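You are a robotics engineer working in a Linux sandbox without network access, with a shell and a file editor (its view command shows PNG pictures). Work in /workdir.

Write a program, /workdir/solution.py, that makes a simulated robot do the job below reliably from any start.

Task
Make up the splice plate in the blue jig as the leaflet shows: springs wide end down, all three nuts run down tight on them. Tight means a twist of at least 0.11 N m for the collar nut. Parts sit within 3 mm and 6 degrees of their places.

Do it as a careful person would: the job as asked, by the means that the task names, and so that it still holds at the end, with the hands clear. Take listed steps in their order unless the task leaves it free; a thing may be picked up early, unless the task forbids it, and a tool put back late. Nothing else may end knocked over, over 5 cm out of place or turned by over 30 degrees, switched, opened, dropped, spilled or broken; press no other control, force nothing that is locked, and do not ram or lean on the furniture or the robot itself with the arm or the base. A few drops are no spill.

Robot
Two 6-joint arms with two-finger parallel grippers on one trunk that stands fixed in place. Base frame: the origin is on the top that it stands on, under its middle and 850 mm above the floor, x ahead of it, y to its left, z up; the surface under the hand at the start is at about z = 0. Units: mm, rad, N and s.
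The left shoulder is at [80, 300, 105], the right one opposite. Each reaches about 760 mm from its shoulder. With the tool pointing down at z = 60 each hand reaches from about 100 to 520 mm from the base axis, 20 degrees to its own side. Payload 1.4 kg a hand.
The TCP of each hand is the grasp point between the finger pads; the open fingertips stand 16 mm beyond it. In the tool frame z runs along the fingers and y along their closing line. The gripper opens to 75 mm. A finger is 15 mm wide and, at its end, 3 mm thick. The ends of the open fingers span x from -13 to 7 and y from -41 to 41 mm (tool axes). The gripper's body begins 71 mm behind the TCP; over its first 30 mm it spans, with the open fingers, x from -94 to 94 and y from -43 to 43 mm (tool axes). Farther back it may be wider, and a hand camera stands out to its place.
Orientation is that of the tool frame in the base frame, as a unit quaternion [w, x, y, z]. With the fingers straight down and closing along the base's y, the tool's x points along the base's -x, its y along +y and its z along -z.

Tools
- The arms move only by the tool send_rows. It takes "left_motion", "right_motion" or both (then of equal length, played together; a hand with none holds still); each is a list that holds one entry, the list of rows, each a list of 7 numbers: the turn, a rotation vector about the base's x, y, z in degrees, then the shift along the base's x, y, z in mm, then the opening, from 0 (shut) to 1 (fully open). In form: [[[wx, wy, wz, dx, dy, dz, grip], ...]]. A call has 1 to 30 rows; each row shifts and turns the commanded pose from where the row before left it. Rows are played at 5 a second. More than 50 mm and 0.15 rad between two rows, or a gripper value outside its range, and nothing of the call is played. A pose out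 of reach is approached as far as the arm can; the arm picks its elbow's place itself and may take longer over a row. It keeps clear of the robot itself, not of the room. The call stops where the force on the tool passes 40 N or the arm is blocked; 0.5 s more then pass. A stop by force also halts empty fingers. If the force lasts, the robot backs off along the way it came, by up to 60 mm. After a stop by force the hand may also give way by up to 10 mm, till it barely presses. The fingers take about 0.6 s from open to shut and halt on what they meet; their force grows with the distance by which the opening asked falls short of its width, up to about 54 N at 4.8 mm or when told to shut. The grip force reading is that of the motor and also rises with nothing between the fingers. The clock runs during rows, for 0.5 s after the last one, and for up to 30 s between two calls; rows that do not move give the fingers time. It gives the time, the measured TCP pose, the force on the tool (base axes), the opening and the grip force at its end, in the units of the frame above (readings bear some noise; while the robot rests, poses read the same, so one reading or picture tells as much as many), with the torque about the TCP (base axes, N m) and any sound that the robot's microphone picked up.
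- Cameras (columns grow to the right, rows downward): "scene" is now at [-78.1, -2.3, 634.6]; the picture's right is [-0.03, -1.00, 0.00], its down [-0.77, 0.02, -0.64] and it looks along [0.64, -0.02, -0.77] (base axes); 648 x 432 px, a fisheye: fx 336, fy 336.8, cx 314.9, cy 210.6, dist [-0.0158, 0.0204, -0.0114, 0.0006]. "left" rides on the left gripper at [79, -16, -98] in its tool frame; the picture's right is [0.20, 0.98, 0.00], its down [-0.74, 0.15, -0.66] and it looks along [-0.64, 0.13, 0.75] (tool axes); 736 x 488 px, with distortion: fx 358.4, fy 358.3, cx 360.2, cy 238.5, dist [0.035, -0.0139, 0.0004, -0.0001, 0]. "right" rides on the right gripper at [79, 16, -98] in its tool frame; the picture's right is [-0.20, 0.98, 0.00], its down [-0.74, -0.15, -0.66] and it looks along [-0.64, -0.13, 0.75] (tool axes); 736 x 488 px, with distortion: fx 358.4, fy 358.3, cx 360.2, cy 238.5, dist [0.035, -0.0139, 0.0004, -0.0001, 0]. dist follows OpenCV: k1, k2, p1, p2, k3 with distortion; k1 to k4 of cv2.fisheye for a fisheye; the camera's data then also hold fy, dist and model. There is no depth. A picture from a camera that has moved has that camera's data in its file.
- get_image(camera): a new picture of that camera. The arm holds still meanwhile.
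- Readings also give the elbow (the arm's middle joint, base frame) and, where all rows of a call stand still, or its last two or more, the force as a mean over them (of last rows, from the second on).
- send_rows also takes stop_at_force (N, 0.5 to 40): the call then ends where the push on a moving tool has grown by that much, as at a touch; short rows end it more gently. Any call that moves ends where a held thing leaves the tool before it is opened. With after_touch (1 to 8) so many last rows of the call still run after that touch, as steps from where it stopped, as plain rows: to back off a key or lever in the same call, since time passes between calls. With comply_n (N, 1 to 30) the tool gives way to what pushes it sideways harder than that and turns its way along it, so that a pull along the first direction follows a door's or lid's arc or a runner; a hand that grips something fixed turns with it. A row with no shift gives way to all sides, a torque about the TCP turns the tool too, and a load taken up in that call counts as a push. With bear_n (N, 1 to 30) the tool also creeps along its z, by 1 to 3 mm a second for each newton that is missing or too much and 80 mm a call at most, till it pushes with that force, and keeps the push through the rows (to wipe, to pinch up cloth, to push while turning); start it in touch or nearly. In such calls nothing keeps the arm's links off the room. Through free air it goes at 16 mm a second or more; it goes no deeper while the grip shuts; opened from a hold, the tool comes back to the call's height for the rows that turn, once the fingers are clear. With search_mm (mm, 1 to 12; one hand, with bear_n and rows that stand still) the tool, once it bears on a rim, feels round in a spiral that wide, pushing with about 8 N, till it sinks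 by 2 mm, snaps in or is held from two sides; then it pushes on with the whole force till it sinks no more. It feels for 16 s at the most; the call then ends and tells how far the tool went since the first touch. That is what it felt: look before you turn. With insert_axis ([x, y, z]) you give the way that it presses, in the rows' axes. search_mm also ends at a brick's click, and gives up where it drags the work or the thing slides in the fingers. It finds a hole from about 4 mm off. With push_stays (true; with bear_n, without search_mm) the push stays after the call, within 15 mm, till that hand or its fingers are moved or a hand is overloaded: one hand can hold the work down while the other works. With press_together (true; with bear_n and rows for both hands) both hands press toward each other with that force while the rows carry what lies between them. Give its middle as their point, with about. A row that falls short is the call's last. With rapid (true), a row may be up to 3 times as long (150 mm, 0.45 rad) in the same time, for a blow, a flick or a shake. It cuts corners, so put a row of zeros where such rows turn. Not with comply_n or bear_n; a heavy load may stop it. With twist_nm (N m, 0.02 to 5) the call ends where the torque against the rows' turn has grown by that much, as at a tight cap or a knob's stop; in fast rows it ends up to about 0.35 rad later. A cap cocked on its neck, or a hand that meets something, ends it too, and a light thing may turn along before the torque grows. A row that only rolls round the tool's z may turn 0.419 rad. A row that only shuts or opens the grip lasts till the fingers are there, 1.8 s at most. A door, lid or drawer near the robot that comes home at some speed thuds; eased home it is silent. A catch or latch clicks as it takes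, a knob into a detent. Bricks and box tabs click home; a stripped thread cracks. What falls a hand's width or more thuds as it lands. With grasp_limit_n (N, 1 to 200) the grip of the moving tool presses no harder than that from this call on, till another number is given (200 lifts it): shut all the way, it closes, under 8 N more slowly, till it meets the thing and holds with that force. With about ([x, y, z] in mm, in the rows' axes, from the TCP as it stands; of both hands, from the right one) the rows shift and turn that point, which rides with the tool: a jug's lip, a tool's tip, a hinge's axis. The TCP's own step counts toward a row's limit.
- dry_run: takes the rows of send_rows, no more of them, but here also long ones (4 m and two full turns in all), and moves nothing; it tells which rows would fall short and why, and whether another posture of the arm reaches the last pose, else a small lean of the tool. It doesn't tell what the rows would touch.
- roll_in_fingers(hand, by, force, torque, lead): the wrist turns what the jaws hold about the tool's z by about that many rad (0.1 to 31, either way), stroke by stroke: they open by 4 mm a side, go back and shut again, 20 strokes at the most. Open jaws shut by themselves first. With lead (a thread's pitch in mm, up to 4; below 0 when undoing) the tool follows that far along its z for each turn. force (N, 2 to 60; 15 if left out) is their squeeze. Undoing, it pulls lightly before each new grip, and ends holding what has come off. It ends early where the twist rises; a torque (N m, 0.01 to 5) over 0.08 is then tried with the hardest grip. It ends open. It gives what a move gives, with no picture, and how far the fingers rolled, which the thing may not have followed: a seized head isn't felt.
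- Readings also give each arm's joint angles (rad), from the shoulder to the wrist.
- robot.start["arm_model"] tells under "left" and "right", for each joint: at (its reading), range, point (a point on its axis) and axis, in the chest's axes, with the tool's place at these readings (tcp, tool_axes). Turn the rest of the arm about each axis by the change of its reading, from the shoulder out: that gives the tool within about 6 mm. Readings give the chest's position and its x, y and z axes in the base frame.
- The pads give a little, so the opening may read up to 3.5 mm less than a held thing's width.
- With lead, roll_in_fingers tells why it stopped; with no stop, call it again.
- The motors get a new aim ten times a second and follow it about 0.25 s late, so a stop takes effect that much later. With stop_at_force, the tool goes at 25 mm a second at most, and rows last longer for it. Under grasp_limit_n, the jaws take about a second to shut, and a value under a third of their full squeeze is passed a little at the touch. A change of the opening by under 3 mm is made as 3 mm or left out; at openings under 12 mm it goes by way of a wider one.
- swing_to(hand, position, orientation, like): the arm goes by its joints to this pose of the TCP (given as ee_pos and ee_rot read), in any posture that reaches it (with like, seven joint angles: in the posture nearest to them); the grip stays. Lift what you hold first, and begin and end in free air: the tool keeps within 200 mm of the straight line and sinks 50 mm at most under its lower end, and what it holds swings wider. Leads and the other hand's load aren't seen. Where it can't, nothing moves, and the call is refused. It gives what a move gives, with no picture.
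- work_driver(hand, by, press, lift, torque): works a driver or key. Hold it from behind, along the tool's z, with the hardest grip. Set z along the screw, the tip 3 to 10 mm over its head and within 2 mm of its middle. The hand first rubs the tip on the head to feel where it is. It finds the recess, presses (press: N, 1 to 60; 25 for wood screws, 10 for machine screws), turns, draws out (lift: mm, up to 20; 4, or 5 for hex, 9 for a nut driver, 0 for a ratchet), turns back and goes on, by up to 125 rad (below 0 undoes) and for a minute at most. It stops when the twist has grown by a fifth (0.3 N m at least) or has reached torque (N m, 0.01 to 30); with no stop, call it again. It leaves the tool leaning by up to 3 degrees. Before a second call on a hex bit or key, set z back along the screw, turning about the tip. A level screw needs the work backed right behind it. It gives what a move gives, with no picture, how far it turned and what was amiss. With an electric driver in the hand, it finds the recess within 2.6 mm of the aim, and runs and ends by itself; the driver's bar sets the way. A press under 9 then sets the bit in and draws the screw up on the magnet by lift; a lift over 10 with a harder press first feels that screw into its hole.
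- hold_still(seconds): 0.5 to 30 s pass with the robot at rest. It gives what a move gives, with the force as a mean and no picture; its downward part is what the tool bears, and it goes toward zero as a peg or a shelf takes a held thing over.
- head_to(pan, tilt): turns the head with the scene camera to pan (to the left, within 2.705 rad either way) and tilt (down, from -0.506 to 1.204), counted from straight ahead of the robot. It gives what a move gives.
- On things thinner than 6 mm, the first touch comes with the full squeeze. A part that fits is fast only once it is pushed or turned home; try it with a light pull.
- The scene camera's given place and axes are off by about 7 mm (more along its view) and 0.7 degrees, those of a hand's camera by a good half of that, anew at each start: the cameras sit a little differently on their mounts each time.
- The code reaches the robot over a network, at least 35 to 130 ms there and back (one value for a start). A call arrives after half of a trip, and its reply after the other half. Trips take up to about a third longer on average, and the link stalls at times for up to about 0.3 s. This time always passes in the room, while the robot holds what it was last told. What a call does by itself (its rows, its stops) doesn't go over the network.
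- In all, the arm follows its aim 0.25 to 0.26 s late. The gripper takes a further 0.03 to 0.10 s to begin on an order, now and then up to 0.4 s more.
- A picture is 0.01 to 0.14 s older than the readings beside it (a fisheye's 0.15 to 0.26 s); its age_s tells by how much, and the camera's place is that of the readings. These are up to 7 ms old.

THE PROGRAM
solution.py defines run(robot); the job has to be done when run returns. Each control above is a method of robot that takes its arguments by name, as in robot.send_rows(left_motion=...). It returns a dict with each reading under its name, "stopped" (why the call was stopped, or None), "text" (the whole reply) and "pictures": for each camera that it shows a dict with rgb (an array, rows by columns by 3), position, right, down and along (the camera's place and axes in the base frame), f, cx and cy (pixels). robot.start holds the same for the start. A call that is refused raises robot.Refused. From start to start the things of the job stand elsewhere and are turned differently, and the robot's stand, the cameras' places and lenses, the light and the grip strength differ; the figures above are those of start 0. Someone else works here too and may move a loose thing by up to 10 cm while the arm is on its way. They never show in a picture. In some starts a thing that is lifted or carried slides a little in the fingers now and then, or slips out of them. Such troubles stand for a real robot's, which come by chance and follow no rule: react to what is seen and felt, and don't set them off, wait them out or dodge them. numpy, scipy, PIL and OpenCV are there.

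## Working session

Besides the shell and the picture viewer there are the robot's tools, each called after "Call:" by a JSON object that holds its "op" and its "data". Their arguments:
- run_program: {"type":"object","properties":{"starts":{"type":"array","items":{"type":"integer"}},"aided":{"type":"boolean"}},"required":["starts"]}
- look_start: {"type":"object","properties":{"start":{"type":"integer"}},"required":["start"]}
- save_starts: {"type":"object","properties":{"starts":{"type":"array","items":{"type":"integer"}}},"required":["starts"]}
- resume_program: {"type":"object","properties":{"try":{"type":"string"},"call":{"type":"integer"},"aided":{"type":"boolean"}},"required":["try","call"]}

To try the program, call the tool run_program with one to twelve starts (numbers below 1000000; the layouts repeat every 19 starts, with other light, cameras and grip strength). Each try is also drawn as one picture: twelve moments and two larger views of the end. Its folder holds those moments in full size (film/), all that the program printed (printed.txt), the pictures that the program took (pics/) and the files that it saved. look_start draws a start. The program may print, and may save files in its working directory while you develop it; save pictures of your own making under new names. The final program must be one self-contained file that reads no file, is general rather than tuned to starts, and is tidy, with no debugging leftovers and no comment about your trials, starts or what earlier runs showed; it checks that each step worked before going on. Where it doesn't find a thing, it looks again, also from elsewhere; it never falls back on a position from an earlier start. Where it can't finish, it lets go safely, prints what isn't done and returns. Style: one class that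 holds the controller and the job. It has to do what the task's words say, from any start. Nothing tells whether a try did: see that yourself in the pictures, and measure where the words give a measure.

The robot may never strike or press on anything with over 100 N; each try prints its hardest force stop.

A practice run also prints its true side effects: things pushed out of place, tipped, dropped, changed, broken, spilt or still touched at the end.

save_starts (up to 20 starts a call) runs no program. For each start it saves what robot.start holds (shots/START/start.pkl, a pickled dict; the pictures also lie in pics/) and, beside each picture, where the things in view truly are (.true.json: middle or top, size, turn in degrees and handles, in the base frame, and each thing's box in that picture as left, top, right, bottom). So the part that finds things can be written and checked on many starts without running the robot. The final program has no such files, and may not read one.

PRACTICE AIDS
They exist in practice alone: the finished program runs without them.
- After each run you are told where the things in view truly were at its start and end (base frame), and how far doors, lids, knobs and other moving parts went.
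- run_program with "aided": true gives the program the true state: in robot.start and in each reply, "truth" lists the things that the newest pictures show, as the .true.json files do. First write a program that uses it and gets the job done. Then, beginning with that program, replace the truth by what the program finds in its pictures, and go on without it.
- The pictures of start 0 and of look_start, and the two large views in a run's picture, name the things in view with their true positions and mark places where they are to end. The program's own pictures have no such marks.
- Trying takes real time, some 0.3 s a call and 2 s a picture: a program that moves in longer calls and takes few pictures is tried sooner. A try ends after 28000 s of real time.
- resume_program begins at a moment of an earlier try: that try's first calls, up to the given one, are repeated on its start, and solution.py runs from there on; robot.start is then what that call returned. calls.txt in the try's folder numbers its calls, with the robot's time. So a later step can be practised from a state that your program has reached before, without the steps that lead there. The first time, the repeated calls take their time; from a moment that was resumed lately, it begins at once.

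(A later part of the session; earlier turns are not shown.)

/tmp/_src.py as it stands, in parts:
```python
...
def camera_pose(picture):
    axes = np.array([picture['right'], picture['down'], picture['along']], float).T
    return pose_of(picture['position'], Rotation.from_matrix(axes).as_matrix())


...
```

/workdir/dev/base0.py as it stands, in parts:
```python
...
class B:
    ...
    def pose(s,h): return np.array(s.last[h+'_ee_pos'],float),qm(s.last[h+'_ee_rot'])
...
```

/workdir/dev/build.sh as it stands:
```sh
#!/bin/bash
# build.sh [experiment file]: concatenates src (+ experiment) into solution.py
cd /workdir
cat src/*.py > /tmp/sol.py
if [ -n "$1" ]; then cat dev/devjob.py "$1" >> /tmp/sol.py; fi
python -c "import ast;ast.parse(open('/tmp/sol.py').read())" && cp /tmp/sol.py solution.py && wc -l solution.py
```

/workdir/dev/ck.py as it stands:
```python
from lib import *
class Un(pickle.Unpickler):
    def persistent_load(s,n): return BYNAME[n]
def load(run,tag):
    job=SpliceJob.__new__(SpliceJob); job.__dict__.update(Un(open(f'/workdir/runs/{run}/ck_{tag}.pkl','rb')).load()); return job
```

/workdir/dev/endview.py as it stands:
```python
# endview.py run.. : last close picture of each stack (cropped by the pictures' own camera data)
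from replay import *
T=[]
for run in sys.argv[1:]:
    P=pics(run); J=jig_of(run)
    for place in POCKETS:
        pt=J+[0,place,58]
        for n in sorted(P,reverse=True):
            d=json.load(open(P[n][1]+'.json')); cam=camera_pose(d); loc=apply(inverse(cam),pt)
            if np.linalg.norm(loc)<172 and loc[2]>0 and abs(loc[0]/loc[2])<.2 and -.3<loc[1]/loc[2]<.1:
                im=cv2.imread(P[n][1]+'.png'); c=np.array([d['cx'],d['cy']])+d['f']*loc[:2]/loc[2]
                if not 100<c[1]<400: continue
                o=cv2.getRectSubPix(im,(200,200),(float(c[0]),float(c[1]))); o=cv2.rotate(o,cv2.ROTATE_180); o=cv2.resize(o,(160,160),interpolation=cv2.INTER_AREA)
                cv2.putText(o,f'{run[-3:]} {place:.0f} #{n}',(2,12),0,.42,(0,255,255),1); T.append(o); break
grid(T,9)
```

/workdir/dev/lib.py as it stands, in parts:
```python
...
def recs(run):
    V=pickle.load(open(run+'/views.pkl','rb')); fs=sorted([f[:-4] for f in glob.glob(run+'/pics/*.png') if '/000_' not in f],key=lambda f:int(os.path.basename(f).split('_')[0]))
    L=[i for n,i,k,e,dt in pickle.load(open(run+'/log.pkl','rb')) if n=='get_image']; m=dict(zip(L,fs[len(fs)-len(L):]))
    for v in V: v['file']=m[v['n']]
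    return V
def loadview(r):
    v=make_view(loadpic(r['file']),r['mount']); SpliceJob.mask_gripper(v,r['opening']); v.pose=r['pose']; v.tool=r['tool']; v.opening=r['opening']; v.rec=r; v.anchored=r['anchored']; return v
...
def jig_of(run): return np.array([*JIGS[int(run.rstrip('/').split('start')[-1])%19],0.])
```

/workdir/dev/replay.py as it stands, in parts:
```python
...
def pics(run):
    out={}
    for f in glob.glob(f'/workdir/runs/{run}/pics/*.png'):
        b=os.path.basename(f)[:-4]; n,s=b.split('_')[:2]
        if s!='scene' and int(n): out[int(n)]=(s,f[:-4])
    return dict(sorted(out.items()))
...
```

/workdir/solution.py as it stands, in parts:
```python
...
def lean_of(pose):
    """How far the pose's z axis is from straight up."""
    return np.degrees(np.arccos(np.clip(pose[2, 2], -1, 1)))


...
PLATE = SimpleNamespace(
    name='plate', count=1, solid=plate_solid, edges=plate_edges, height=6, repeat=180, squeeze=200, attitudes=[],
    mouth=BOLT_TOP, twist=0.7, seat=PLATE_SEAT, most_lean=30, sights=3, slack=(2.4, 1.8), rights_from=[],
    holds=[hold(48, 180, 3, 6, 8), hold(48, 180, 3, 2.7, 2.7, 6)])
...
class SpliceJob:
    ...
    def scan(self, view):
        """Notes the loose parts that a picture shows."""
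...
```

```bash
cd /workdir; sed -n 175,250p src/30_vision.py; cat src/40_arm.py
```

```text
    flow = np.stack([project(view, shown[:, :3] + axis) - pixels for axis in np.eye(3)])
    far = project(view, middle + shifts) - project(view, middle)
    near = shifts @ (project(view, middle + np.eye(3)) - project(view, middle))
    moved = pixels + np.tensordot(shifts, flow, 1) + (far - near)[:, None]
    match = grain_match(grain, moved, normals).mean(1)
    best = []
    for _ in range(count):
        index = match.argmax()
        best.append((match[index], shifts[index]))
        match[np.linalg.norm(shifts - shifts[index], axis=1) < 3] = -1
    return best


def shift_grid(radius, step, axes=(EX, EY)):
    line = np.arange(-radius, radius + 1e-6, step) if radius else np.zeros(1)
    grid = np.stack(np.meshgrid(*[line] * len(axes)), -1).reshape(-1, len(axes))
    return grid[np.linalg.norm(grid, axis=1) <= radius + step / 2] @ np.array(axes)


def part_edges(view, kind, pose, screen=None):
    """The edges of a part at this pose that the view's camera can see."""
    eye = apply(inverse(pose), view.pose[:3, 3])
    edges = kind.edges(eye)
    if kind is not SPRING:
        edges = unhidden(edges, eye, kind.solid, 45)
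    edges = placed(pose, edges)
    return edges if screen is None else unhidden(edges, view.pose[:3, 3], screen, 70)


def mean_over(image, region):
    return cv2.filter2D(image, -1, region / region.sum())


def plan_search(view, shades, corners, height, yaws, match_of):
    """The best match and the pose of a flat pattern in maps of a picture, laid out as seen from above."""
    cell = 3.0
    xs, ys = (np.arange(low, high, cell) for low, high in zip(*corners))
    pixels = project(view, np.stack(np.meshgrid(xs, ys, [height], indexing='ij'), -1)[:, :, 0])
    maps, line = [sample(shade, pixels) for shade in shades], np.arange(-55, 56) * cell
    patch = np.stack(np.meshgrid(line, line, [0], indexing='ij'), -1)[:, :, 0]
    best = (0.0, np.eye(4))
    for yaw in yaws:
        match = match_of(patch @ turn(EZ, yaw), *maps)
        row, column = np.unravel_index(match.argmax(), match.shape)
        if match[row, column] > best[0]:
            best = (match[row, column], pose_of((xs[row], ys[column], 0), turn(EZ, yaw)))
    return best


def jig_in(view):
    """How well a picture from afar shows the jig (1 at best), and its frame within the robot's."""
    def match_of(points, blue, green):
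        outside = box(points, 36, 135, -99, 99)
        frames = np.min([box(points, 20, 30, -99, 99, y=y) for y in POCKETS], 0) < 0
        ring = (outside > 3) & (outside < 18)
        return ((mean_over(blue, (outside < 0) & ~frames) - mean_over(blue, ring) - mean_over(blue, frames) / 2)
                * np.sqrt(np.clip(mean_over(green, ring), 0, 1)))

    return plan_search(view, (blueness(view), greenness(view)), ((0, -900), (800, 900)), JIG_TOP - 4,
                       range(-45, 46, 3), match_of)


def plate_in(view, height):
    """How well a picture shows a long steel slab at this height, and its pose."""
    def match_of(points, steel):
        outside = box(points, 125, 24, -99, 99)
        return mean_over(steel, outside < 0) - mean_over(steel, (outside > 3) & (outside < 15))

    match, pose = plan_search(view, [steeliness(view)], ((-200, -560), (290, 560)), height + PLATE.height,
                              range(0, 180, 3), match_of)
    return match, shifted(pose, EZ * height)


# ------------------------------------------------------------------------------------------ arm
# Joint angles: azimuth, shoulder, elbow bend, wrist pitch, wrist yaw, roll.

SHOULDER_OUT, SHOULDER_UP, UPPER_ARM, FOREARM, WRIST_LINK = 20.0, 105.0, 264.05, 252.2, 74.0
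ELBOW_KINK = np.radians(13.77)
WRIST_IN_TOOL = np.array([-43.0, 0.0, -167.0])
JOINT_LOW = np.radians([-140, -85, 14, -86, -86, -116])
JOINT_HIGH = np.radians([140, 115, 158, 86.5, 86, 116])
DOWN = np.diag([-1.0, 1.0, -1.0])
STILL = np.zeros(6)
PARKED, TUCKED = np.radians([-19, 95, 78, 0]), np.radians([-22, 85, 80, 0])
TRAVEL_HEIGHT, APPROACH = 100.0, 55.0
STRIDE, PRESS, MOST_LAG, TOUCH = 2.5, 4.0, 6.0, 6.0
SURVEY = ((-40, 130), (-20, 310), (100, 440), (190, 340), (50, 0),
          (-40, -130), (-20, -330), (100, -250), (110, -430), (200, -340))
LOOKOUTS = np.array([(x, y, 20.0) for x, y in (*SURVEY, *product(range(-110, 280, 40), range(-480, 481, 40)))])
LOOKOUTS = LOOKOUTS[leaflet_solid(LOOKOUTS) > 10]
RELAY_SPOTS = np.array([(x, y, BOARD_TOP) for x, y in product((-66, -20, 30, 190), range(-390, 391, 30))
                        if x < LEAFLET_FOOT or abs(y) > LEAFLET_SIDE + 70])
SWINGS, HEADINGS = (0, 55, -55), range(0, 360, 30)


def arm_points(base, joints):
    """The elbow, the wrist's pitch joint and the wrist's centre."""
    azimuth, shoulder, bend, pitch = joints[:4]
    slopes = shoulder + np.array([0, bend, bend + ELBOW_KINK + pitch])
    lengths = np.array([UPPER_ARM, FOREARM, WRIST_LINK])
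    out = SHOULDER_OUT + np.cumsum(lengths * np.sin(slopes))
    return np.c_[base[0] + out * np.cos(azimuth), base[1] + out * np.sin(azimuth),
                 SHOULDER_UP + np.cumsum(lengths * np.cos(slopes))]


def spin(axis, angle):
    cos, sin, (i, j) = np.cos(angle), np.sin(angle), ((axis + 1) % 3, (axis + 2) % 3)
    matrix = np.eye(3)
    matrix[i, i], matrix[i, j], matrix[j, i], matrix[j, j] = cos, -sin, sin, cos
    return matrix


def tool_pose(base, joints):
    rotation = (spin(2, joints[0]) @ spin(1, joints[1:4].sum() + ELBOW_KINK)
                @ spin(0, joints[4]) @ spin(2, joints[5]))
    return pose_of(arm_points(base, joints)[2] - rotation @ WRIST_IN_TOOL, rotation)


def joints_for(base, pose):
    """The joint angles for a tool pose; beyond reach the elbow comes out straight."""
    wrist = apply(pose, WRIST_IN_TOOL) - [base[0], base[1], SHOULDER_UP]
    azimuth = np.arctan2(wrist[1], wrist[0])
    local = spin(2, -azimuth) @ pose[:3, :3]
    slope = np.arctan2(local[0, 2], local[2, 2]) % (2 * np.pi)
    out = np.hypot(*wrist[:2]) - SHOULDER_OUT - WRIST_LINK * np.sin(slope)
    up = wrist[2] - WRIST_LINK * np.cos(slope)
    bend = np.arccos(np.clip((out ** 2 + up ** 2 - UPPER_ARM ** 2 - FOREARM ** 2) / (2 * UPPER_ARM * FOREARM), -1, 1))
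    shoulder = np.arctan2(out, up) - np.arctan2(FOREARM * np.sin(bend), UPPER_ARM + FOREARM * np.cos(bend))
    return np.array([azimuth, shoulder, bend, slope - shoulder - bend - ELBOW_KINK,
                     np.arcsin(np.clip(-local[1, 2], -1, 1)), np.arctan2(local[1, 0], local[1, 1])])


def pointing(yaw, lean=0.0, sway=0.0):
    """The tool's rotation: fingers down, leaning away from the camera and swayed along their closing line."""
    return spin(2, np.radians(yaw)) @ DOWN @ spin(1, -np.radians(lean)) @ spin(0, np.radians(sway))


def joint_errors(joints, errors):
    """How far the true joint angles are from those read: six offsets, and four joints' sag."""
    slopes = np.cumsum(joints[1:4]) + [0, 0, ELBOW_KINK]
    lever = np.sin(slopes)
    sag = [0, lever[0] + 0.7 * lever[1] - 1, lever[1] - 1 + 0.4 * lever[2], lever[2], np.sin(joints[4]), 0]
    return np.radians(errors[:6] + np.r_[0, errors[6:10], 0] * sag)


ERROR_SIGMAS = np.r_[1.2, 2.0, 2.5, 2.5, 2.0, 3.0, 0.8, 0.8, 0.8, 0.8, 1.5, 1.5, 1.5]
```

```bash
cd /workdir/dev; export OMP_NUM_THREADS=1 OPENBLAS_NUM_THREADS=1; python names.py; python - <<'E'
from ck import *
j=load('024_start170','bolt100'); j.loose=[t for t in j.loose if t.kind is PLATE]
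R={r['n']:r for r in recs('/workdir/runs/024_start170')}
for n in (38,40,42):
    j.scan(loadview(R[n]))
print([(t.kind.name,np.round(t.pose[:3,3]).tolist(),round(float(t.match),2),round(lean_of(t.pose))) for t in j.loose])
E
cd /workdir; dev/build.sh; cp solution.py dev/solution_026.py; cp -r src dev/src_026
```

```text
undefined set()
unused {'__init__', '_view', '_eye', '_'}
self.? set()
attrs never read {None}
long []
[('plate', [0.0, 293.0, 24.0], 0.72, 0), ('spring', [82.0, -252.0, 12.0], 0.7, 1), ('spring', [73.0, -311.0, 12.0], 0.75, 0), ('washer', [1.0, -319.0, 21.0], 0.8, 0), ('washer', [0.0, -254.0, 21.0], 0.64, 1), ('washer', [0.0, -385.0, 21.0], 0.76, 0), ('nut', [34.0, -173.0, 12.0], 0.79, 1), ('nut', [127.0, -331.0, 12.0], 0.72, 0), ('spring', [76.0, -432.0, 7.0], 0.58, 29), ('nut', [219.0, -460.0, 13.0], 0.68, 179)]
2210 solution.py
```

Call:
{"op": "run_program", "data": {"starts": [268,269,270,271,272,273,274,275,276,277,278,279], "aided": false}}

```text
start 268: the program ran to its end; ended at 1531 s after 989 calls; force stops 0; side effects: none; picture: runs/026_start268/film.png
truly, at the start (base frame, mm): splice plate middle [280.0, 293.0, 27.0], turned -90.0 degrees; bare bolt middle [469.0, 313.0, 38.0], turned 123.0 degrees; dished washer middle [280.0, -255.0, 23.0], turned -90.0 degrees; cone spring middle [190.0, -5.0, 23.0], turned -144.0 degrees; bare bolt middle [505.0, 266.0, 38.0], turned -145.0 degrees; dished washer middle [280.0, -320.0, 23.0], turned -90.0 degrees; cone spring middle [350.0, -320.0, 23.0], turned -90.0 degrees; bare bolt middle [222.0, 162.0, 38.0], turned 77.0 degrees; dished washer middle [280.0, -385.0, 23.0], turned -90.0 degrees; cone spring middle [388.0, -435.0, 18.0], turned 71.0 degrees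; collar nut middle [212.0, -121.0, 19.0], turned 11.0 degrees; collar nut middle [420.0, -320.0, 19.0], turned -90.0 degrees; slotted rail middle [645.0, 392.0, 50.0], turned -89.0 degrees; slotted rail middle [650.0, -191.0, 50.0], turned -90.0 degrees; sprung washer middle [649.0, 152.0, 111.0], slid to 8.0 (shut 0.0, open 18.0); hammer bolt middle [649.0, 152.0, 115.0], turned -89.0 degrees
truly, at the end (base frame, mm): splice plate middle [280.0, -1.0, 40.0], turned 90.0 degrees; bare bolt middle [280.0, 100.0, 52.0], turned 88.0 degrees; dished washer middle [280.0, 98.0, 44.0], turned 74.0 degrees; cone spring middle [280.0, 99.0, 57.0], turned -132.0 degrees; bare bolt middle [280.0, 0.0, 52.0], turned -92.0 degrees; dished washer middle [280.0, -1.0, 44.0], turned -15.0 degrees; cone spring middle [281.0, -1.0, 57.0], turned -126.0 degrees; bare bolt middle [280.0, -100.0, 52.0], turned 88.0 degrees; dished washer middle [280.0, -101.0, 44.0], turned -75.0 degrees; cone spring middle [279.0, -100.0, 57.0], turned 165.0 degrees; collar nut middle [280.0, 100.0, 74.0], turned -83.0 degrees; collar nut middle [280.0, 0.0, 74.0], turned 27.0 degrees; collar nut middle [280.0, -100.0, 74.0], turned 158.0 degrees; hammer bolt middle [314.0, 541.0, 26.0], turned -33.0 degrees; sprung washer middle [314.0, 541.0, 14.0], slid to -0.0 (shut 0.0, open 18.0); sprung washer middle [333.0, 590.0, 36.0], slid to -0.0 (shut 0.0, open 18.0)
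truly, parts that move: sprung washer slides from 0 (shut) to 18 (open) mm: 8 at the start, -0 to 8 on the way, -0 at the end; flange nut turns from 0 (shut) to 3703 (open) degrees: -0 at the start, -0 to -0 on the way, 0 at the end; flange nut turns from 0 (shut) to 3703 (open) degrees: -0 at the start, -0 to -0 on the way, -0 at the end; flange nut turns from 0 (shut) to 3703 (open) degrees: -0 at the start, -0 to -0 on the way, -0 at the end; flange nut turns from 0 (shut) to 3703 (open) degrees: 0 at the start, 0 to 0 on the way, 0 at the end; flange nut turns from 0 (shut) to 3703 (open) degrees: 0 at the start, 0 to 0 on the way, 0 at the end; flange nut turns from 0 (shut) to 2051 (open) degrees: 0 at the start, 0 to 0 on the way, 0 at the end
The splice plate is made up and its three nuts are tight.

start 269: the program ran to its end; ended at 1345 s after 940 calls; force stops 0; side effects: none; picture: runs/026_start269/film.png
truly, at the start (base frame, mm): splice plate middle [280.0, 393.0, 27.0], turned -90.0 degrees; bare bolt middle [210.0, 448.0, 38.0], turned -105.0 degrees; dished washer middle [280.0, -155.0, 23.0], turned -90.0 degrees; cone spring middle [342.0, -147.0, 23.0], turned -95.0 degrees; bare bolt middle [461.0, 408.0, 38.0], turned 69.0 degrees; dished washer middle [280.0, -220.0, 23.0], turned -90.0 degrees; cone spring middle [350.0, -220.0, 23.0], turned -90.0 degrees; bare bolt middle [402.0, 543.0, 26.0], turned 59.0 degrees; dished washer middle [280.0, -285.0, 23.0], turned -90.0 degrees; cone spring middle [485.0, -238.0, 23.0], turned -94.0 degrees; collar nut middle [320.0, -65.0, 19.0], turned -23.0 degrees; collar nut middle [405.0, -233.0, 19.0], turned 146.0 degrees; collar nut middle [420.0, -285.0, 19.0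], turned -90.0 degrees; bolt jig middle [280.0, 100.0, 24.0], turned -90.0 degrees; green kit board middle [375.0, 100.0, 12.0], turned -90.0 degrees; leaflet middle [473.0, 100.0, 145.0], turned -90.0 degrees
truly, at the end (base frame, mm): splice plate middle [280.0, 100.0, 40.0], turned 90.0 degrees; bare bolt middle [280.0, 100.0, 52.0], turned -92.0 degrees; dished washer middle [279.0, 199.0, 44.0], turned -67.0 degrees; cone spring middle [280.0, 199.0, 57.0], turned -40.0 degrees; bare bolt middle [280.0, 0.0, 52.0], turned 88.0 degrees; dished washer middle [280.0, 100.0, 44.0], turned 75.0 degrees; cone spring middle [280.0, 100.0, 57.0], turned -39.0 degrees; dished washer middle [282.0, 1.0, 44.0], turned -75.0 degrees; cone spring middle [283.0, 1.0, 57.0], turned -82.0 degrees; collar nut middle [280.0, 200.0, 74.0], turned 36.0 degrees; collar nut middle [280.0, 100.0, 74.0], turned -147.0 degrees; collar nut middle [280.0, 0.0, 74.0], turned -146.0 degrees; ring spanner middle [246.0, -553.0, 4.0], turned -78.0 degrees; marker pen middle [330.0, -540.0, 9.0], turned -65.0 degrees; short bracket middle [470.0, -580.0, 6.0], turned -20.0 degrees; bolt jig middle [280.0, 100.0, 24.0], turned -90.0 degrees
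truly, parts that move: flange nut turns from 0 (shut) to 3703 (open) degrees: 0 at the start, 0 to 0 on the way, 0 at the end; sprung washer slides from 0 (shut) to 18 (open) mm: -0 at the start, -0 to -0 on the way, -0 at the end
The splice plate is made up and its three nuts are tight.

start 270: the program ran to its end; ended at 1407 s after 920 calls; force stops 0; side effects: none; picture: runs/026_start270/film.png
truly, at the start (base frame, mm): splice plate middle [230.0, 343.0, 27.0], turned -90.0 degrees; bare bolt middle [334.0, 493.0, 26.0], turned -127.0 degrees; dished washer middle [230.0, -205.0, 23.0], turned -90.0 degrees; cone spring middle [300.0, -205.0, 23.0], turned -90.0 degrees; bare bolt middle [452.0, 320.0, 38.0], turned 66.0 degrees; dished washer middle [230.0, -270.0, 23.0], turned -90.0 degrees; cone spring middle [300.0, -270.0, 23.0], turned -90.0 degrees; dished washer middle [230.0, -335.0, 23.0], turned -90.0 degrees; cone spring middle [376.0, -362.0, 23.0], turned 31.0 degrees; collar nut middle [150.0, -85.0, 19.0], turned -73.0 degrees; collar nut middle [370.0, -270.0, 19.0], turned -90.0 degrees; collar nut middle [432.0, -346.0, 19.0], turned -151.0 degrees; slotted rail middle [600.0, -141.0, 50.0], turned -90.0 degrees; leaflet middle [423.0, 50.0, 145.0], turned -90.0 degrees; green kit board middle [325.0, 50.0, 12.0], turned -90.0 degrees; bolt jig middle [230.0, 50.0, 24.0], turned -90.0 degrees
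truly, at the end (base frame, mm): splice plate middle [229.0, 50.0, 40.0], turned 90.0 degrees; bare bolt middle [230.0, 150.0, 52.0], turned -91.0 degrees; dished washer middle [228.0, 149.0, 44.0], turned -150.0 degrees; cone spring middle [228.0, 149.0, 57.0], turned -45.0 degrees; dished washer middle [229.0, 49.0, 44.0], turned -15.0 degrees; cone spring middle [230.0, 49.0, 57.0], turned -47.0 degrees; bare bolt middle [230.0, 50.0, 52.0], turned -92.0 degrees; dished washer middle [230.0, -49.0, 44.0], turned 5.0 degrees; cone spring middle [231.0, -49.0, 57.0], turned 117.0 degrees; collar nut middle [230.0, 150.0, 74.0], turned -86.0 degrees; collar nut middle [230.0, 50.0, 74.0], turned -144.0 degrees; collar nut middle [230.0, -50.0, 74.0], turned -83.0 degrees; ring spanner middle [196.0, -603.0, 4.0], turned -78.0 degrees; marker pen middle [280.0, -590.0, 9.0], turned -65.0 degrees; short bracket middle [420.0, -630.0, 6.0], turned -20.0 degrees; bolt jig middle [230.0, 50.0, 24.0], turned -90.0 degrees
truly, parts that move: flange nut turns from 0 (shut) to 3703 (open) degrees: -0 at the start, -0 to -0 on the way, -0 at the end; flange nut turns from 0 (shut) to 3703 (open) degrees: -0 at the start, -0 to -0 on the way, -0 at the end; sprung washer slides from 0 (shut) to 18 (open) mm: -0 at the start, -0 to 8 on the way, -0 at the end; flange nut turns from 0 (shut) to 3703 (open) degrees: 0 at the start, 0 to 0 on the way, 0 at the end; flange nut turns from 0 (shut) to 3703 (open) degrees: 0 at the start, 0 to 0 on the way, 0 at the end; flange nut turns from 0 (shut) to 2051 (open) degrees: 0 at the start, 0 to 0 on the way, 0 at the end
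The splice plate is made up and its three nuts are tight.

start 271: the program ran to its end; ended at 1409 s after 1010 calls; force stops 0; side effects: none; picture: runs/026_start271/film.png
truly, at the start (base frame, mm): splice plate middle [280.0, 793.0, 27.0], turned -90.0 degrees; bare bolt middle [441.0, 827.0, 38.0], turned -27.0 degrees; dished washer middle [280.0, 245.0, 23.0], turned -90.0 degrees; cone spring middle [344.0, 233.0, 23.0], turned -175.0 degrees; bare bolt middle [224.0, 701.0, 38.0], turned 150.0 degrees; dished washer middle [280.0, 180.0, 23.0], turned -90.0 degrees; cone spring middle [350.0, 180.0, 23.0], turned -90.0 degrees; bare bolt middle [223.0, 837.0, 38.0], turned -112.0 degrees; dished washer middle [280.0, 115.0, 23.0], turned -90.0 degrees; cone spring middle [360.0, 86.0, 23.0], turned -31.0 degrees; collar nut middle [235.0, 296.0, 19.0], turned -148.0 degrees; collar nut middle [420.0, 180.0, 19.0], turned -90.0 degrees; collar nut middle [216.0, 62.0, 7.0], turned 142.0 degrees; sprung washer middle [438.0, -365.0, 111.0], slid to 11.0 (shut 0.0, open 18.0); flange nut middle [338.0, -365.0, 126.0], turned to 0.0 degrees (shut 0.0, open 1438.0); sprung washer middle [338.0, -365.0, 111.0], slid to 11.0 (shut 0.0, open 18.0)
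truly, at the end (base frame, mm): splice plate middle [281.0, 500.0, 40.0], turned -90.0 degrees; bare bolt middle [280.0, 499.0, 52.0], turned -92.0 degrees; dished washer middle [281.0, 599.0, 44.0], turned -45.0 degrees; cone spring middle [282.0, 600.0, 57.0], turned -89.0 degrees; bare bolt middle [280.0, 399.0, 52.0], turned 88.0 degrees; dished washer middle [281.0, 500.0, 44.0], turned -30.0 degrees; cone spring middle [280.0, 498.0, 57.0], turned -3.0 degrees; bare bolt middle [280.0, 600.0, 52.0], turned 88.0 degrees; dished washer middle [280.0, 400.0, 44.0], turned -90.0 degrees; cone spring middle [282.0, 400.0, 57.0], turned 29.0 degrees; collar nut middle [280.0, 600.0, 74.0], turned -97.0 degrees; collar nut middle [280.0, 499.0, 74.0], turned -24.0 degrees; collar nut middle [280.0, 399.0, 74.0], turned -145.0 degrees; flange nut middle [338.0, -365.0, 126.0], turned to 0.0 degrees (shut 0.0, open 1438.0); sprung washer middle [338.0, -365.0, 111.0], slid to 11.0 (shut 0.0, open 18.0); hammer bolt middle [338.0, -365.0, 112.0], turned -90.0 degrees
truly, parts that move: sprung washer slides from 0 (shut) to 18 (open) mm: 11 at the start, 11 to 11 on the way, 11 at the end; flange nut turns from 0 (shut) to 1438 (open) degrees: 0 at the start, 0 to 0 on the way, 0 at the end; flange nut turns from 0 (shut) to 1438 (open) degrees: 0 at the start, 0 to 0 on the way, 0 at the end; flange nut turns from 0 (shut) to 1438 (open) degrees: 0 at the start, 0 to 0 on the way, 0 at the end
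The splice plate is made up and its three nuts are tight.

start 272: the program ran to its end; ended at 1671 s after 1041 calls; force stops 0; side effects: none; picture: runs/026_start272/film.png
truly, at the start (base frame, mm): splice plate middle [230.0, 443.0, 27.0], turned -90.0 degrees; bare bolt middle [394.0, 469.0, 38.0], turned 60.0 degrees; dished washer middle [230.0, -105.0, 23.0], turned -90.0 degrees; cone spring middle [300.0, -105.0, 23.0], turned -90.0 degrees; dished washer middle [230.0, -170.0, 23.0], turned -90.0 degrees; cone spring middle [300.0, -170.0, 23.0], turned -90.0 degrees; bare bolt middle [370.0, 392.0, 38.0], turned 47.0 degrees; dished washer middle [230.0, -235.0, 23.0], turned -90.0 degrees; cone spring middle [407.0, -299.0, 11.0], turned -26.0 degrees; collar nut middle [152.0, 11.0, 19.0], turned -168.0 degrees; collar nut middle [288.0, -213.0, 19.0], turned 2.0 degrees; collar nut middle [468.0, -214.0, 19.0], turned 129.0 degrees; leaflet middle [423.0, 150.0, 145.0], turned -90.0 degrees; green kit board middle [325.0, 150.0, 12.0], turned -90.0 degrees; bolt jig middle [230.0, 150.0, 24.0], turned -90.0 degrees; short bracket middle [420.0, -530.0, 6.0], turned -20.0 degrees
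truly, at the end (base frame, mm): splice plate middle [230.0, 148.0, 40.0], turned 90.0 degrees; bare bolt middle [230.0, 249.0, 52.0], turned 88.0 degrees; dished washer middle [230.0, 249.0, 44.0], turned 45.0 degrees; cone spring middle [230.0, 249.0, 57.0], turned -77.0 degrees; bare bolt middle [230.0, 49.0, 52.0], turned 88.0 degrees; dished washer middle [228.0, 148.0, 44.0], turned -150.0 degrees; cone spring middle [229.0, 149.0, 57.0], turned 117.0 degrees; bare bolt middle [230.0, 149.0, 52.0], turned 88.0 degrees; dished washer middle [230.0, 49.0, 44.0], turned -31.0 degrees; cone spring middle [229.0, 49.0, 57.0], turned 103.0 degrees; collar nut middle [230.0, 249.0, 74.0], turned -85.0 degrees; collar nut middle [230.0, 149.0, 74.0], turned 127.0 degrees; collar nut middle [230.0, 49.0, 74.0], turned 98.0 degrees; ring spanner middle [196.0, -503.0, 4.0], turned -78.0 degrees; marker pen middle [280.0, -490.0, 9.0], turned -65.0 degrees; short bracket middle [420.0, -530.0, 6.0], turned -20.0 degrees
truly, parts that move: flange nut turns from 0 (shut) to 3703 (open) degrees: -0 at the start, -0 to -0 on the way, 0 at the end; flange nut turns from 0 (shut) to 1438 (open) degrees: 0 at the start, 0 to 0 on the way, 0 at the end; flange nut turns from 0 (shut) to 2051 (open) degrees: 0 at the start, 0 to 0 on the way, 0 at the end
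The splice plate is made up and its three nuts are tight.

start 273: the program ran to its end; ended at 1479 s after 632 calls; force stops 0; side effects: none; picture: runs/026_start273/film.png
truly, at the start (base frame, mm): splice plate middle [280.0, 343.0, 27.0], turned -90.0 degrees; bare bolt middle [435.0, 292.0, 38.0], turned -88.0 degrees; dished washer middle [280.0, -205.0, 23.0], turned -90.0 degrees; cone spring middle [337.0, -143.0, 23.0], turned 93.0 degrees; bare bolt middle [195.0, 385.0, 38.0], turned -173.0 degrees; dished washer middle [280.0, -270.0, 23.0], turned -90.0 degrees; cone spring middle [345.0, -255.0, 23.0], turned 76.0 degrees; bare bolt middle [200.0, 312.0, 38.0], turned -67.0 degrees; dished washer middle [280.0, -335.0, 23.0], turned -90.0 degrees; cone spring middle [372.0, -373.0, 23.0], turned -47.0 degrees; collar nut middle [209.0, -32.0, 19.0], turned -27.0 degrees; collar nut middle [395.0, -274.0, 19.0], turned 38.0 degrees; collar nut middle [432.0, -372.0, 19.0], turned -34.0 degrees; bolt jig middle [280.0, 50.0, 24.0], turned -90.0 degrees; green kit board middle [375.0, 50.0, 12.0], turned -90.0 degrees; leaflet middle [473.0, 50.0, 145.0], turned -90.0 degrees
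truly, at the end (base frame, mm): splice plate middle [280.0, 343.0, 27.0], turned -90.0 degrees; bare bolt middle [280.0, 50.0, 52.0], turned -90.0 degrees; dished washer middle [280.0, -205.0, 23.0], turned -90.0 degrees; cone spring middle [337.0, -143.0, 23.0], turned 93.0 degrees; bare bolt middle [280.0, 150.0, 52.0], turned 90.0 degrees; dished washer middle [280.0, -270.0, 23.0], turned -90.0 degrees; cone spring middle [345.0, -255.0, 23.0], turned 76.0 degrees; bare bolt middle [340.0, 65.0, 21.0], turned -143.0 degrees; dished washer middle [280.0, -335.0, 23.0], turned -90.0 degrees; cone spring middle [372.0, -373.0, 23.0], turned -47.0 degrees; collar nut middle [209.0, -32.0, 19.0], turned -27.0 degrees; collar nut middle [395.0, -274.0, 19.0], turned 38.0 degrees; collar nut middle [432.0, -372.0, 19.0], turned -34.0 degrees; flange nut middle [314.0, 591.0, 40.0], turned to 0.0 degrees (shut 0.0, open 3703.0); ring spanner middle [246.0, -603.0, 4.0], turned -78.0 degrees; hammer bolt middle [314.0, 591.0, 26.0], turned -33.0 degrees
truly, parts that move: sprung washer slides from 0 (shut) to 18 (open) mm: -0 at the start, -0 to 8 on the way, -0 at the end; flange nut turns from 0 (shut) to 3703 (open) degrees: 0 at the start, 0 to 0 on the way, 0 at the end; flange nut turns from 0 (shut) to 3703 (open) degrees: 0 at the start, 0 to 0 on the way, 0 at the end; flange nut turns from 0 (shut) to 3703 (open) degrees: -0 at the start, -0 to -0 on the way, -0 at the end; flange nut turns from 0 (shut) to 2051 (open) degrees: 0 at the start, 0 to 0 on the way, 0 at the end; flange nut turns from 0 (shut) to 3703 (open) degrees: -0 at the start, -0 to -0 on the way, -0 at the end; flange nut turns from 0 (shut) to 2051 (open) degrees: 0 at the start, 0 to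 0 on the way, 0 at the end; flange nut turns from 0 (shut) to 3703 (open) degrees: 0 at the start, 0 to 0 on the way, 0 at the end
Stopped, as no bolt was found.
Not fitted: 1 x bolt, 1 x plate, 3 x washer, 3 x spring, 3 x nut

start 274: the program ran to its end; ended at 1707 s after 1089 calls; force stops 0; side effects: none; picture: runs/026_start274/film.png
truly, at the start (base frame, mm): splice plate middle [230.0, 393.0, 27.0], turned -90.0 degrees; bare bolt middle [425.0, 500.0, 38.0], turned -14.0 degrees; dished washer middle [230.0, -155.0, 23.0], turned -90.0 degrees; cone spring middle [300.0, -155.0, 23.0], turned -90.0 degrees; bare bolt middle [386.0, 386.0, 38.0], turned 116.0 degrees; dished washer middle [230.0, -220.0, 23.0], turned -90.0 degrees; cone spring middle [401.0, -218.0, 23.0], turned 52.0 degrees; bare bolt middle [393.0, 446.0, 38.0], turned -69.0 degrees; dished washer middle [230.0, -285.0, 23.0], turned -90.0 degrees; cone spring middle [429.0, -290.0, 23.0], turned 160.0 degrees; collar nut middle [347.0, -169.0, 19.0], turned 158.0 degrees; collar nut middle [348.0, -233.0, 19.0], turned -52.0 degrees; collar nut middle [368.0, -335.0, 13.0], turned 174.0 degrees; leaflet middle [423.0, 100.0, 145.0], turned -90.0 degrees; green kit board middle [325.0, 100.0, 12.0], turned -90.0 degrees; bolt jig middle [230.0, 100.0, 24.0], turned -90.0 degrees
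truly, at the end (base frame, mm): splice plate middle [229.0, 100.0, 40.0], turned 90.0 degrees; dished washer middle [229.0, 200.0, 44.0], turned 60.0 degrees; cone spring middle [231.0, 200.0, 57.0], turned -92.0 degrees; bare bolt middle [230.0, 0.0, 52.0], turned 88.0 degrees; dished washer middle [230.0, 100.0, 44.0], turned -111.0 degrees; cone spring middle [231.0, 99.0, 57.0], turned 13.0 degrees; dished washer middle [229.0, -1.0, 44.0], turned -30.0 degrees; cone spring middle [230.0, 0.0, 57.0], turned 147.0 degrees; collar nut middle [230.0, 200.0, 74.0], turned -22.0 degrees; collar nut middle [230.0, 100.0, 74.0], turned 157.0 degrees; collar nut middle [230.0, 0.0, 74.0], turned -83.0 degrees; ring spanner middle [196.0, -553.0, 4.0], turned -78.0 degrees; marker pen middle [280.0, -540.0, 9.0], turned -65.0 degrees; short bracket middle [420.0, -580.0, 6.0], turned -20.0 degrees; hammer bolt middle [193.0, 718.0, 23.0], turned 92.0 degrees; sprung washer middle [186.0, 718.0, 15.0], slid to -0.0 (shut 0.0, open 18.0)
truly, parts that move: flange nut turns from 0 (shut) to 3703 (open) degrees: -0 at the start, -0 to -0 on the way, 0 at the end; sprung washer slides from 0 (shut) to 18 (open) mm: -0 at the start, -0 to 8 on the way, -0 at the end; flange nut turns from 0 (shut) to 3703 (open) degrees: -0 at the start, -0 to -0 on the way, -0 at the end; flange nut turns from 0 (shut) to 3703 (open) degrees: 0 at the start, 0 to 0 on the way, 0 at the end; flange nut turns from 0 (shut) to 3703 (open) degrees: 0 at the start, 0 to 0 on the way, 0 at the end; flange nut turns from 0 (shut) to 2051 (open) degrees: 0 at the start, 0 to 0 on the way, 0 at the end
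The splice plate is made up and its three nuts are tight.

start 275: the program ran to its end; ended at 1337 s after 919 calls; force stops 0; side effects: none; picture: runs/026_start275/film.png
truly, at the start (base frame, mm): splice plate middle [280.0, 443.0, 27.0], turned -90.0 degrees; bare bolt middle [207.0, 361.0, 38.0], turned -55.0 degrees; dished washer middle [280.0, -105.0, 23.0], turned -90.0 degrees; cone spring middle [350.0, -105.0, 23.0], turned -90.0 degrees; bare bolt middle [446.0, 557.0, 38.0], turned -95.0 degrees; dished washer middle [280.0, -170.0, 23.0], turned -90.0 degrees; cone spring middle [357.0, -192.0, 23.0], turned 168.0 degrees; bare bolt middle [213.0, 176.0, 38.0], turned 153.0 degrees; dished washer middle [280.0, -235.0, 23.0], turned -90.0 degrees; cone spring middle [370.0, -242.0, 23.0], turned -7.0 degrees; collar nut middle [186.0, -69.0, 19.0], turned 134.0 degrees; collar nut middle [420.0, -170.0, 19.0], turned -90.0 degrees; collar nut middle [511.0, -256.0, 19.0], turned -64.0 degrees; bolt jig middle [280.0, 150.0, 24.0], turned -90.0 degrees; green kit board middle [375.0, 150.0, 12.0], turned -90.0 degrees; leaflet middle [473.0, 150.0, 145.0], turned -90.0 degrees
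truly, at the end (base frame, mm): splice plate middle [280.0, 151.0, 40.0], turned 90.0 degrees; bare bolt middle [280.0, 149.0, 52.0], turned -92.0 degrees; cone spring middle [279.0, 250.0, 57.0], turned 44.0 degrees; dished washer middle [281.0, 150.0, 44.0], turned -45.0 degrees; cone spring middle [281.0, 150.0, 57.0], turned 171.0 degrees; bare bolt middle [280.0, 49.0, 52.0], turned -92.0 degrees; dished washer middle [280.0, 50.0, 44.0], turned -90.0 degrees; cone spring middle [279.0, 50.0, 57.0], turned 101.0 degrees; collar nut middle [280.0, 249.0, 74.0], turned -146.0 degrees; collar nut middle [280.0, 149.0, 74.0], turned -28.0 degrees; collar nut middle [280.0, 49.0, 74.0], turned -86.0 degrees; ring spanner middle [246.0, -503.0, 4.0], turned -78.0 degrees; marker pen middle [330.0, -490.0, 9.0], turned -65.0 degrees; short bracket middle [470.0, -530.0, 6.0], turned -20.0 degrees; bolt jig middle [280.0, 150.0, 24.0], turned -90.0 degrees; rail offcut middle [338.0, -715.0, 50.0], turned -180.0 degrees
truly, parts that move: flange nut turns from 0 (shut) to 3703 (open) degrees: 0 at the start, 0 to 0 on the way, 0 at the end; sprung washer slides from 0 (shut) to 18 (open) mm: -0 at the start, -0 to -0 on the way, -0 at the end
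The splice plate is made up and its three nuts are tight.

start 276: the program ran to its end; ended at 1715 s after 1185 calls; force stops 0; side effects: none; picture: runs/026_start276/film.png
truly, at the start (base frame, mm): splice plate middle [280.0, 393.0, 27.0], turned -90.0 degrees; bare bolt middle [340.0, 404.0, 38.0], turned 55.0 degrees; dished washer middle [280.0, -155.0, 23.0], turned -90.0 degrees; cone spring middle [479.0, -153.0, 23.0], turned -169.0 degrees; bare bolt middle [474.0, 405.0, 38.0], turned -57.0 degrees; dished washer middle [280.0, -220.0, 23.0], turned -90.0 degrees; cone spring middle [362.0, -235.0, 23.0], turned -15.0 degrees; bare bolt middle [212.0, 417.0, 38.0], turned 173.0 degrees; dished washer middle [280.0, -285.0, 23.0], turned -90.0 degrees; cone spring middle [334.0, -301.0, 23.0], turned 73.0 degrees; collar nut middle [499.0, -207.0, 19.0], turned 162.0 degrees; collar nut middle [332.0, -118.0, 19.0], turned -47.0 degrees; collar nut middle [418.0, -338.0, 7.0], turned -109.0 degrees; bolt jig middle [280.0, 100.0, 24.0], turned -90.0 degrees; green kit board middle [375.0, 100.0, 12.0], turned -90.0 degrees; leaflet middle [473.0, 100.0, 145.0], turned -90.0 degrees
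truly, at the end (base frame, mm): splice plate middle [280.0, 99.0, 40.0], turned 90.0 degrees; bare bolt middle [280.0, -1.0, 52.0], turned 89.0 degrees; dished washer middle [282.0, 198.0, 44.0], turned 59.0 degrees; bare bolt middle [280.0, 99.0, 52.0], turned -92.0 degrees; dished washer middle [280.0, 101.0, 44.0], turned -166.0 degrees; cone spring middle [280.0, 100.0, 57.0], turned 135.0 degrees; dished washer middle [280.0, -1.0, 44.0], turned -31.0 degrees; cone spring middle [281.0, 0.0, 57.0], turned 119.0 degrees; collar nut middle [280.0, 99.0, 74.0], turned -87.0 degrees; collar nut middle [280.0, 200.0, 74.0], turned -85.0 degrees; collar nut middle [280.0, -1.0, 74.0], turned -78.0 degrees; ring spanner middle [246.0, -553.0, 4.0], turned -78.0 degrees; marker pen middle [330.0, -540.0, 9.0], turned -65.0 degrees; short bracket middle [470.0, -580.0, 6.0], turned -20.0 degrees; bolt jig middle [280.0, 100.0, 24.0], turned -90.0 degrees; rail offcut middle [338.0, -765.0, 50.0], turned -180.0 degrees
truly, parts that move: sprung washer slides from 0 (shut) to 18 (open) mm: -0 at the start, -0 to 8 on the way, -0 at the end; flange nut turns from 0 (shut) to 3703 (open) degrees: 0 at the start, 0 to 0 on the way, -0 at the end; flange nut turns from 0 (shut) to 3703 (open) degrees: -0 at the start, -0 to -0 on the way, -0 at the end; flange nut turns from 0 (shut) to 3703 (open) degrees: 0 at the start, 0 to 0 on the way, 0 at the end; flange nut turns from 0 (shut) to 3703 (open) degrees: -0 at the start, -0 to -0 on the way, -0 at the end; flange nut turns from 0 (shut) to 2051 (open) degrees: 0 at the start, 0 to 0 on the way, 0 at the end
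The splice plate is made up and its three nuts are tight.

start 277: the program ran to its end; ended at 1728 s after 1207 calls; force stops 0; side effects: none; picture: runs/026_start277/film.png
truly, at the start (base frame, mm): splice plate middle [280.0, 443.0, 27.0], turned -90.0 degrees; bare bolt middle [211.0, 371.0, 38.0], turned -57.0 degrees; dished washer middle [280.0, -105.0, 23.0], turned -90.0 degrees; cone spring middle [350.0, -105.0, 23.0], turned -90.0 degrees; dished washer middle [280.0, -170.0, 23.0], turned -90.0 degrees; cone spring middle [350.0, -170.0, 23.0], turned -90.0 degrees; bare bolt middle [444.0, 628.0, 6.0], turned -3.0 degrees; dished washer middle [280.0, -235.0, 23.0], turned -90.0 degrees; cone spring middle [353.0, -254.0, 23.0], turned -25.0 degrees; collar nut middle [348.0, -51.0, 19.0], turned -71.0 degrees; collar nut middle [430.0, -169.0, 19.0], turned -113.0 degrees; collar nut middle [403.0, -310.0, 7.0], turned -155.0 degrees; bolt jig middle [280.0, 150.0, 24.0], turned -90.0 degrees; green kit board middle [375.0, 150.0, 12.0], turned -90.0 degrees; leaflet middle [473.0, 150.0, 145.0], turned -90.0 degrees; marker pen middle [330.0, -490.0, 9.0], turned -65.0 degrees
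truly, at the end (base frame, mm): splice plate middle [280.0, 151.0, 40.0], turned 90.0 degrees; bare bolt middle [280.0, 49.0, 52.0], turned -92.0 degrees; dished washer middle [279.0, 250.0, 44.0], turned 61.0 degrees; cone spring middle [281.0, 250.0, 57.0], turned 29.0 degrees; bare bolt middle [280.0, 150.0, 52.0], turned 88.0 degrees; dished washer middle [279.0, 148.0, 44.0], turned -63.0 degrees; cone spring middle [280.0, 150.0, 57.0], turned 46.0 degrees; bare bolt middle [280.0, 249.0, 52.0], turned 88.0 degrees; dished washer middle [280.0, 49.0, 44.0], turned -60.0 degrees; cone spring middle [279.0, 51.0, 57.0], turned 9.0 degrees; collar nut middle [280.0, 249.0, 74.0], turned -160.0 degrees; collar nut middle [280.0, 150.0, 74.0], turned -26.0 degrees; collar nut middle [280.0, 49.0, 74.0], turned 33.0 degrees; ring spanner middle [246.0, -503.0, 4.0], turned -78.0 degrees; marker pen middle [330.0, -490.0, 9.0], turned -65.0 degrees; short bracket middle [470.0, -530.0, 6.0], turned -20.0 degrees
truly, parts that move: flange nut turns from 0 (shut) to 3703 (open) degrees: 0 at the start, 0 to 0 on the way, 0 at the end; flange nut turns from 0 (shut) to 1438 (open) degrees: 0 at the start, 0 to 0 on the way, 0 at the end; sprung washer slides from 0 (shut) to 18 (open) mm: 11 at the start, -0 to 11 on the way, -0 at the end; flange nut turns from 0 (shut) to 3703 (open) degrees: -0 at the start, -0 to -0 on the way, -0 at the end; flange nut turns from 0 (shut) to 3703 (open) degrees: 0 at the start, 0 to 0 on the way, 0 at the end
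The splice plate is made up and its three nuts are tight.

start 278: the program ran to its end; ended at 1604 s after 1037 calls; force stops 0; side effects: none; picture: runs/026_start278/film.png
truly, at the start (base frame, mm): splice plate middle [230.0, 393.0, 27.0], turned -90.0 degrees; bare bolt middle [362.0, 465.0, 38.0], turned -90.0 degrees; dished washer middle [230.0, -155.0, 23.0], turned -90.0 degrees; cone spring middle [285.0, -178.0, 23.0], turned -77.0 degrees; bare bolt middle [402.0, 367.0, 38.0], turned -138.0 degrees; dished washer middle [230.0, -220.0, 23.0], turned -90.0 degrees; cone spring middle [447.0, -228.0, 23.0], turned 41.0 degrees; bare bolt middle [290.0, 472.0, 38.0], turned 84.0 degrees; dished washer middle [230.0, -285.0, 23.0], turned -90.0 degrees; cone spring middle [301.0, -314.0, 23.0], turned 141.0 degrees; collar nut middle [370.0, -155.0, 19.0], turned -90.0 degrees; collar nut middle [435.0, -307.0, 19.0], turned -33.0 degrees; collar nut middle [353.0, -300.0, 19.0], turned 155.0 degrees; leaflet middle [424.0, 100.0, 145.0], turned -90.0 degrees; green kit board middle [325.0, 100.0, 12.0], turned -90.0 degrees; bolt jig middle [230.0, 100.0, 24.0], turned -90.0 degrees
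truly, at the end (base frame, mm): splice plate middle [230.0, 99.0, 40.0], turned 90.0 degrees; dished washer middle [229.0, 200.0, 44.0], turned 60.0 degrees; cone spring middle [230.0, 198.0, 57.0], turned -5.0 degrees; bare bolt middle [230.0, 0.0, 52.0], turned 88.0 degrees; dished washer middle [230.0, 101.0, 44.0], turned 45.0 degrees; cone spring middle [229.0, 100.0, 57.0], turned -72.0 degrees; dished washer middle [228.0, 0.0, 44.0], turned 0.0 degrees; cone spring middle [229.0, 1.0, 57.0], turned 169.0 degrees; collar nut middle [230.0, 199.0, 74.0], turned 95.0 degrees; collar nut middle [230.0, 0.0, 74.0], turned -38.0 degrees; collar nut middle [230.0, 99.0, 74.0], turned -85.0 degrees; ring spanner middle [196.0, -553.0, 4.0], turned -78.0 degrees; marker pen middle [280.0, -540.0, 9.0], turned -65.0 degrees; short bracket middle [420.0, -580.0, 6.0], turned -20.0 degrees; hammer bolt middle [193.0, 718.0, 23.0], turned 92.0 degrees; bolt jig middle [230.0, 100.0, 24.0], turned -90.0 degrees
truly, parts that move: flange nut turns from 0 (shut) to 3703 (open) degrees: -0 at the start, -0 to -0 on the way, 0 at the end; sprung washer slides from 0 (shut) to 18 (open) mm: -0 at the start, -0 to 8 on the way, -0 at the end; flange nut turns from 0 (shut) to 3703 (open) degrees: -0 at the start, -0 to -0 on the way, -0 at the end; flange nut turns from 0 (shut) to 3703 (open) degrees: -0 at the start, -0 to -0 on the way, -0 at the end; flange nut turns from 0 (shut) to 3703 (open) degrees: 0 at the start, 0 to 0 on the way, 0 at the end
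The splice plate is made up and its three nuts are tight.

start 279: the program ran to its end; ended at 1618 s after 1098 calls; force stops 0; side effects: none; picture: runs/026_start279/film.png
truly, at the start (base frame, mm): splice plate middle [230.0, 293.0, 27.0], turned -90.0 degrees; bare bolt middle [392.0, 466.0, 6.0], turned 5.0 degrees; dished washer middle [230.0, -255.0, 23.0], turned -90.0 degrees; cone spring middle [300.0, -255.0, 23.0], turned -90.0 degrees; dished washer middle [230.0, -320.0, 23.0], turned -90.0 degrees; cone spring middle [300.0, -320.0, 23.0], turned -90.0 degrees; bare bolt middle [442.0, 279.0, 38.0], turned -12.0 degrees; dished washer middle [230.0, -385.0, 23.0], turned -90.0 degrees; cone spring middle [300.0, -385.0, 23.0], turned -90.0 degrees; collar nut middle [347.0, -243.0, 19.0], turned -172.0 degrees; collar nut middle [407.0, -320.0, 19.0], turned -113.0 degrees; collar nut middle [384.0, -411.0, 19.0], turned -147.0 degrees; sprung washer middle [597.0, 252.0, 111.0], slid to 8.0 (shut 0.0, open 18.0); hammer bolt middle [597.0, 252.0, 115.0], turned -89.0 degrees; slotted rail middle [595.0, 392.0, 50.0], turned -89.0 degrees; slotted rail middle [600.0, -191.0, 50.0], turned -90.0 degrees
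truly, at the end (base frame, mm): splice plate middle [230.0, 0.0, 40.0], turned 90.0 degrees; dished washer middle [229.0, 100.0, 44.0], turned 60.0 degrees; cone spring middle [229.0, 99.0, 57.0], turned -55.0 degrees; bare bolt middle [230.0, 0.0, 52.0], turned 88.0 degrees; dished washer middle [230.0, 1.0, 44.0], turned -15.0 degrees; cone spring middle [231.0, -1.0, 57.0], turned -17.0 degrees; dished washer middle [232.0, -100.0, 44.0], turned -74.0 degrees; cone spring middle [231.0, -100.0, 57.0], turned 16.0 degrees; collar nut middle [230.0, 100.0, 74.0], turned 95.0 degrees; collar nut middle [230.0, 0.0, 74.0], turned -82.0 degrees; collar nut middle [230.0, -100.0, 74.0], turned -80.0 degrees; hammer bolt middle [213.0, 647.0, 15.0], turned 27.0 degrees; marker pen middle [280.0, -640.0, 9.0], turned -65.0 degrees; ring spanner middle [196.0, -653.0, 4.0], turned -78.0 degrees; short bracket middle [420.0, -680.0, 6.0], turned -20.0 degrees; slotted rail middle [595.0, 392.0, 50.0], turned -89.0 degrees
truly, parts that move: sprung washer slides from 0 (shut) to 18 (open) mm: 8 at the start, -0 to 8 on the way, -0 at the end; flange nut turns from 0 (shut) to 3703 (open) degrees: 0 at the start, 0 to 0 on the way, 0 at the end; flange nut turns from 0 (shut) to 3703 (open) degrees: 0 at the start, 0 to 0 on the way, 0 at the end; flange nut turns from 0 (shut) to 3703 (open) degrees: 0 at the start, 0 to 0 on the way, 0 at the end; flange nut turns from 0 (shut) to 3703 (open) degrees: -0 at the start, -0 to -0 on the way, -0 at the end; flange nut turns from 0 (shut) to 2051 (open) degrees: 0 at the start, 0 to 0 on the way, 0 at the end; flange nut turns from 0 (shut) to 3703 (open) degrees: -0 at the start, -0 to -0 on the way, -0 at the end
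The splice plate is made up and its three nuts are tight.
```

```bash
cd /workdir/dev; export OMP_NUM_THREADS=1 OPENBLAS_NUM_THREADS=1; python - <<'E'
from replay import *
run='026_start273'; P=pics(run); J=jig_of(run); print(len(P))
print(' '.join(f"{n}{P[n][0][0]}:{tuple(int(x) for x in camera_pose(json.load(open(P[n][1]+'.json')))[:3,3]-J)}".replace(' ','') for n in P if 90<n<300))
E
```

```text
201
113l:(-83,80,207) 117l:(-110,333,204) 120l:(-110,339,201) 122l:(-109,340,185) 139l:(2,69,207) 141l:(-74,-32,211) 144l:(-65,39,207) 146l:(-108,90,245) 148l:(-118,99,263) 151l:(-68,49,244) 153l:(-147,107,263) 155l:(-159,141,266) 158l:(-136,-51,250) 160l:(-180,-70,247) 163l:(-83,-39,245) 165l:(-97,-53,248) 168l:(-221,-10,265) 170l:(-226,-86,251) 172l:(31,137,247) 175l:(45,183,246) 177l:(-10,85,246) 180l:(6,90,205) 186l:(-100,175,263) 188l:(-178,217,245) 191l:(-87,139,243) 194r:(-157,-23,217) 198l:(-63,78,265) 200l:(-127,61,268) 202l:(-31,145,267) 205l:(-85,20,268) 209r:(-109,-31,218) 214l:(-26,259,264) 216l:(-42,289,266) 218l:(-57,230,267) 220l:(-61,322,266) 223l:(-219,229,242) 225l:(24,180,267) 233l:(129,416,118) 235l:(136,401,94) 244l:(139,380,104) 246l:(71,277,119) 266l:(46,255,111) 268l:(239,304,208) 270l:(245,301,191) 283l:(-89,-17,204) 290l:(-85,-18,172)
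```

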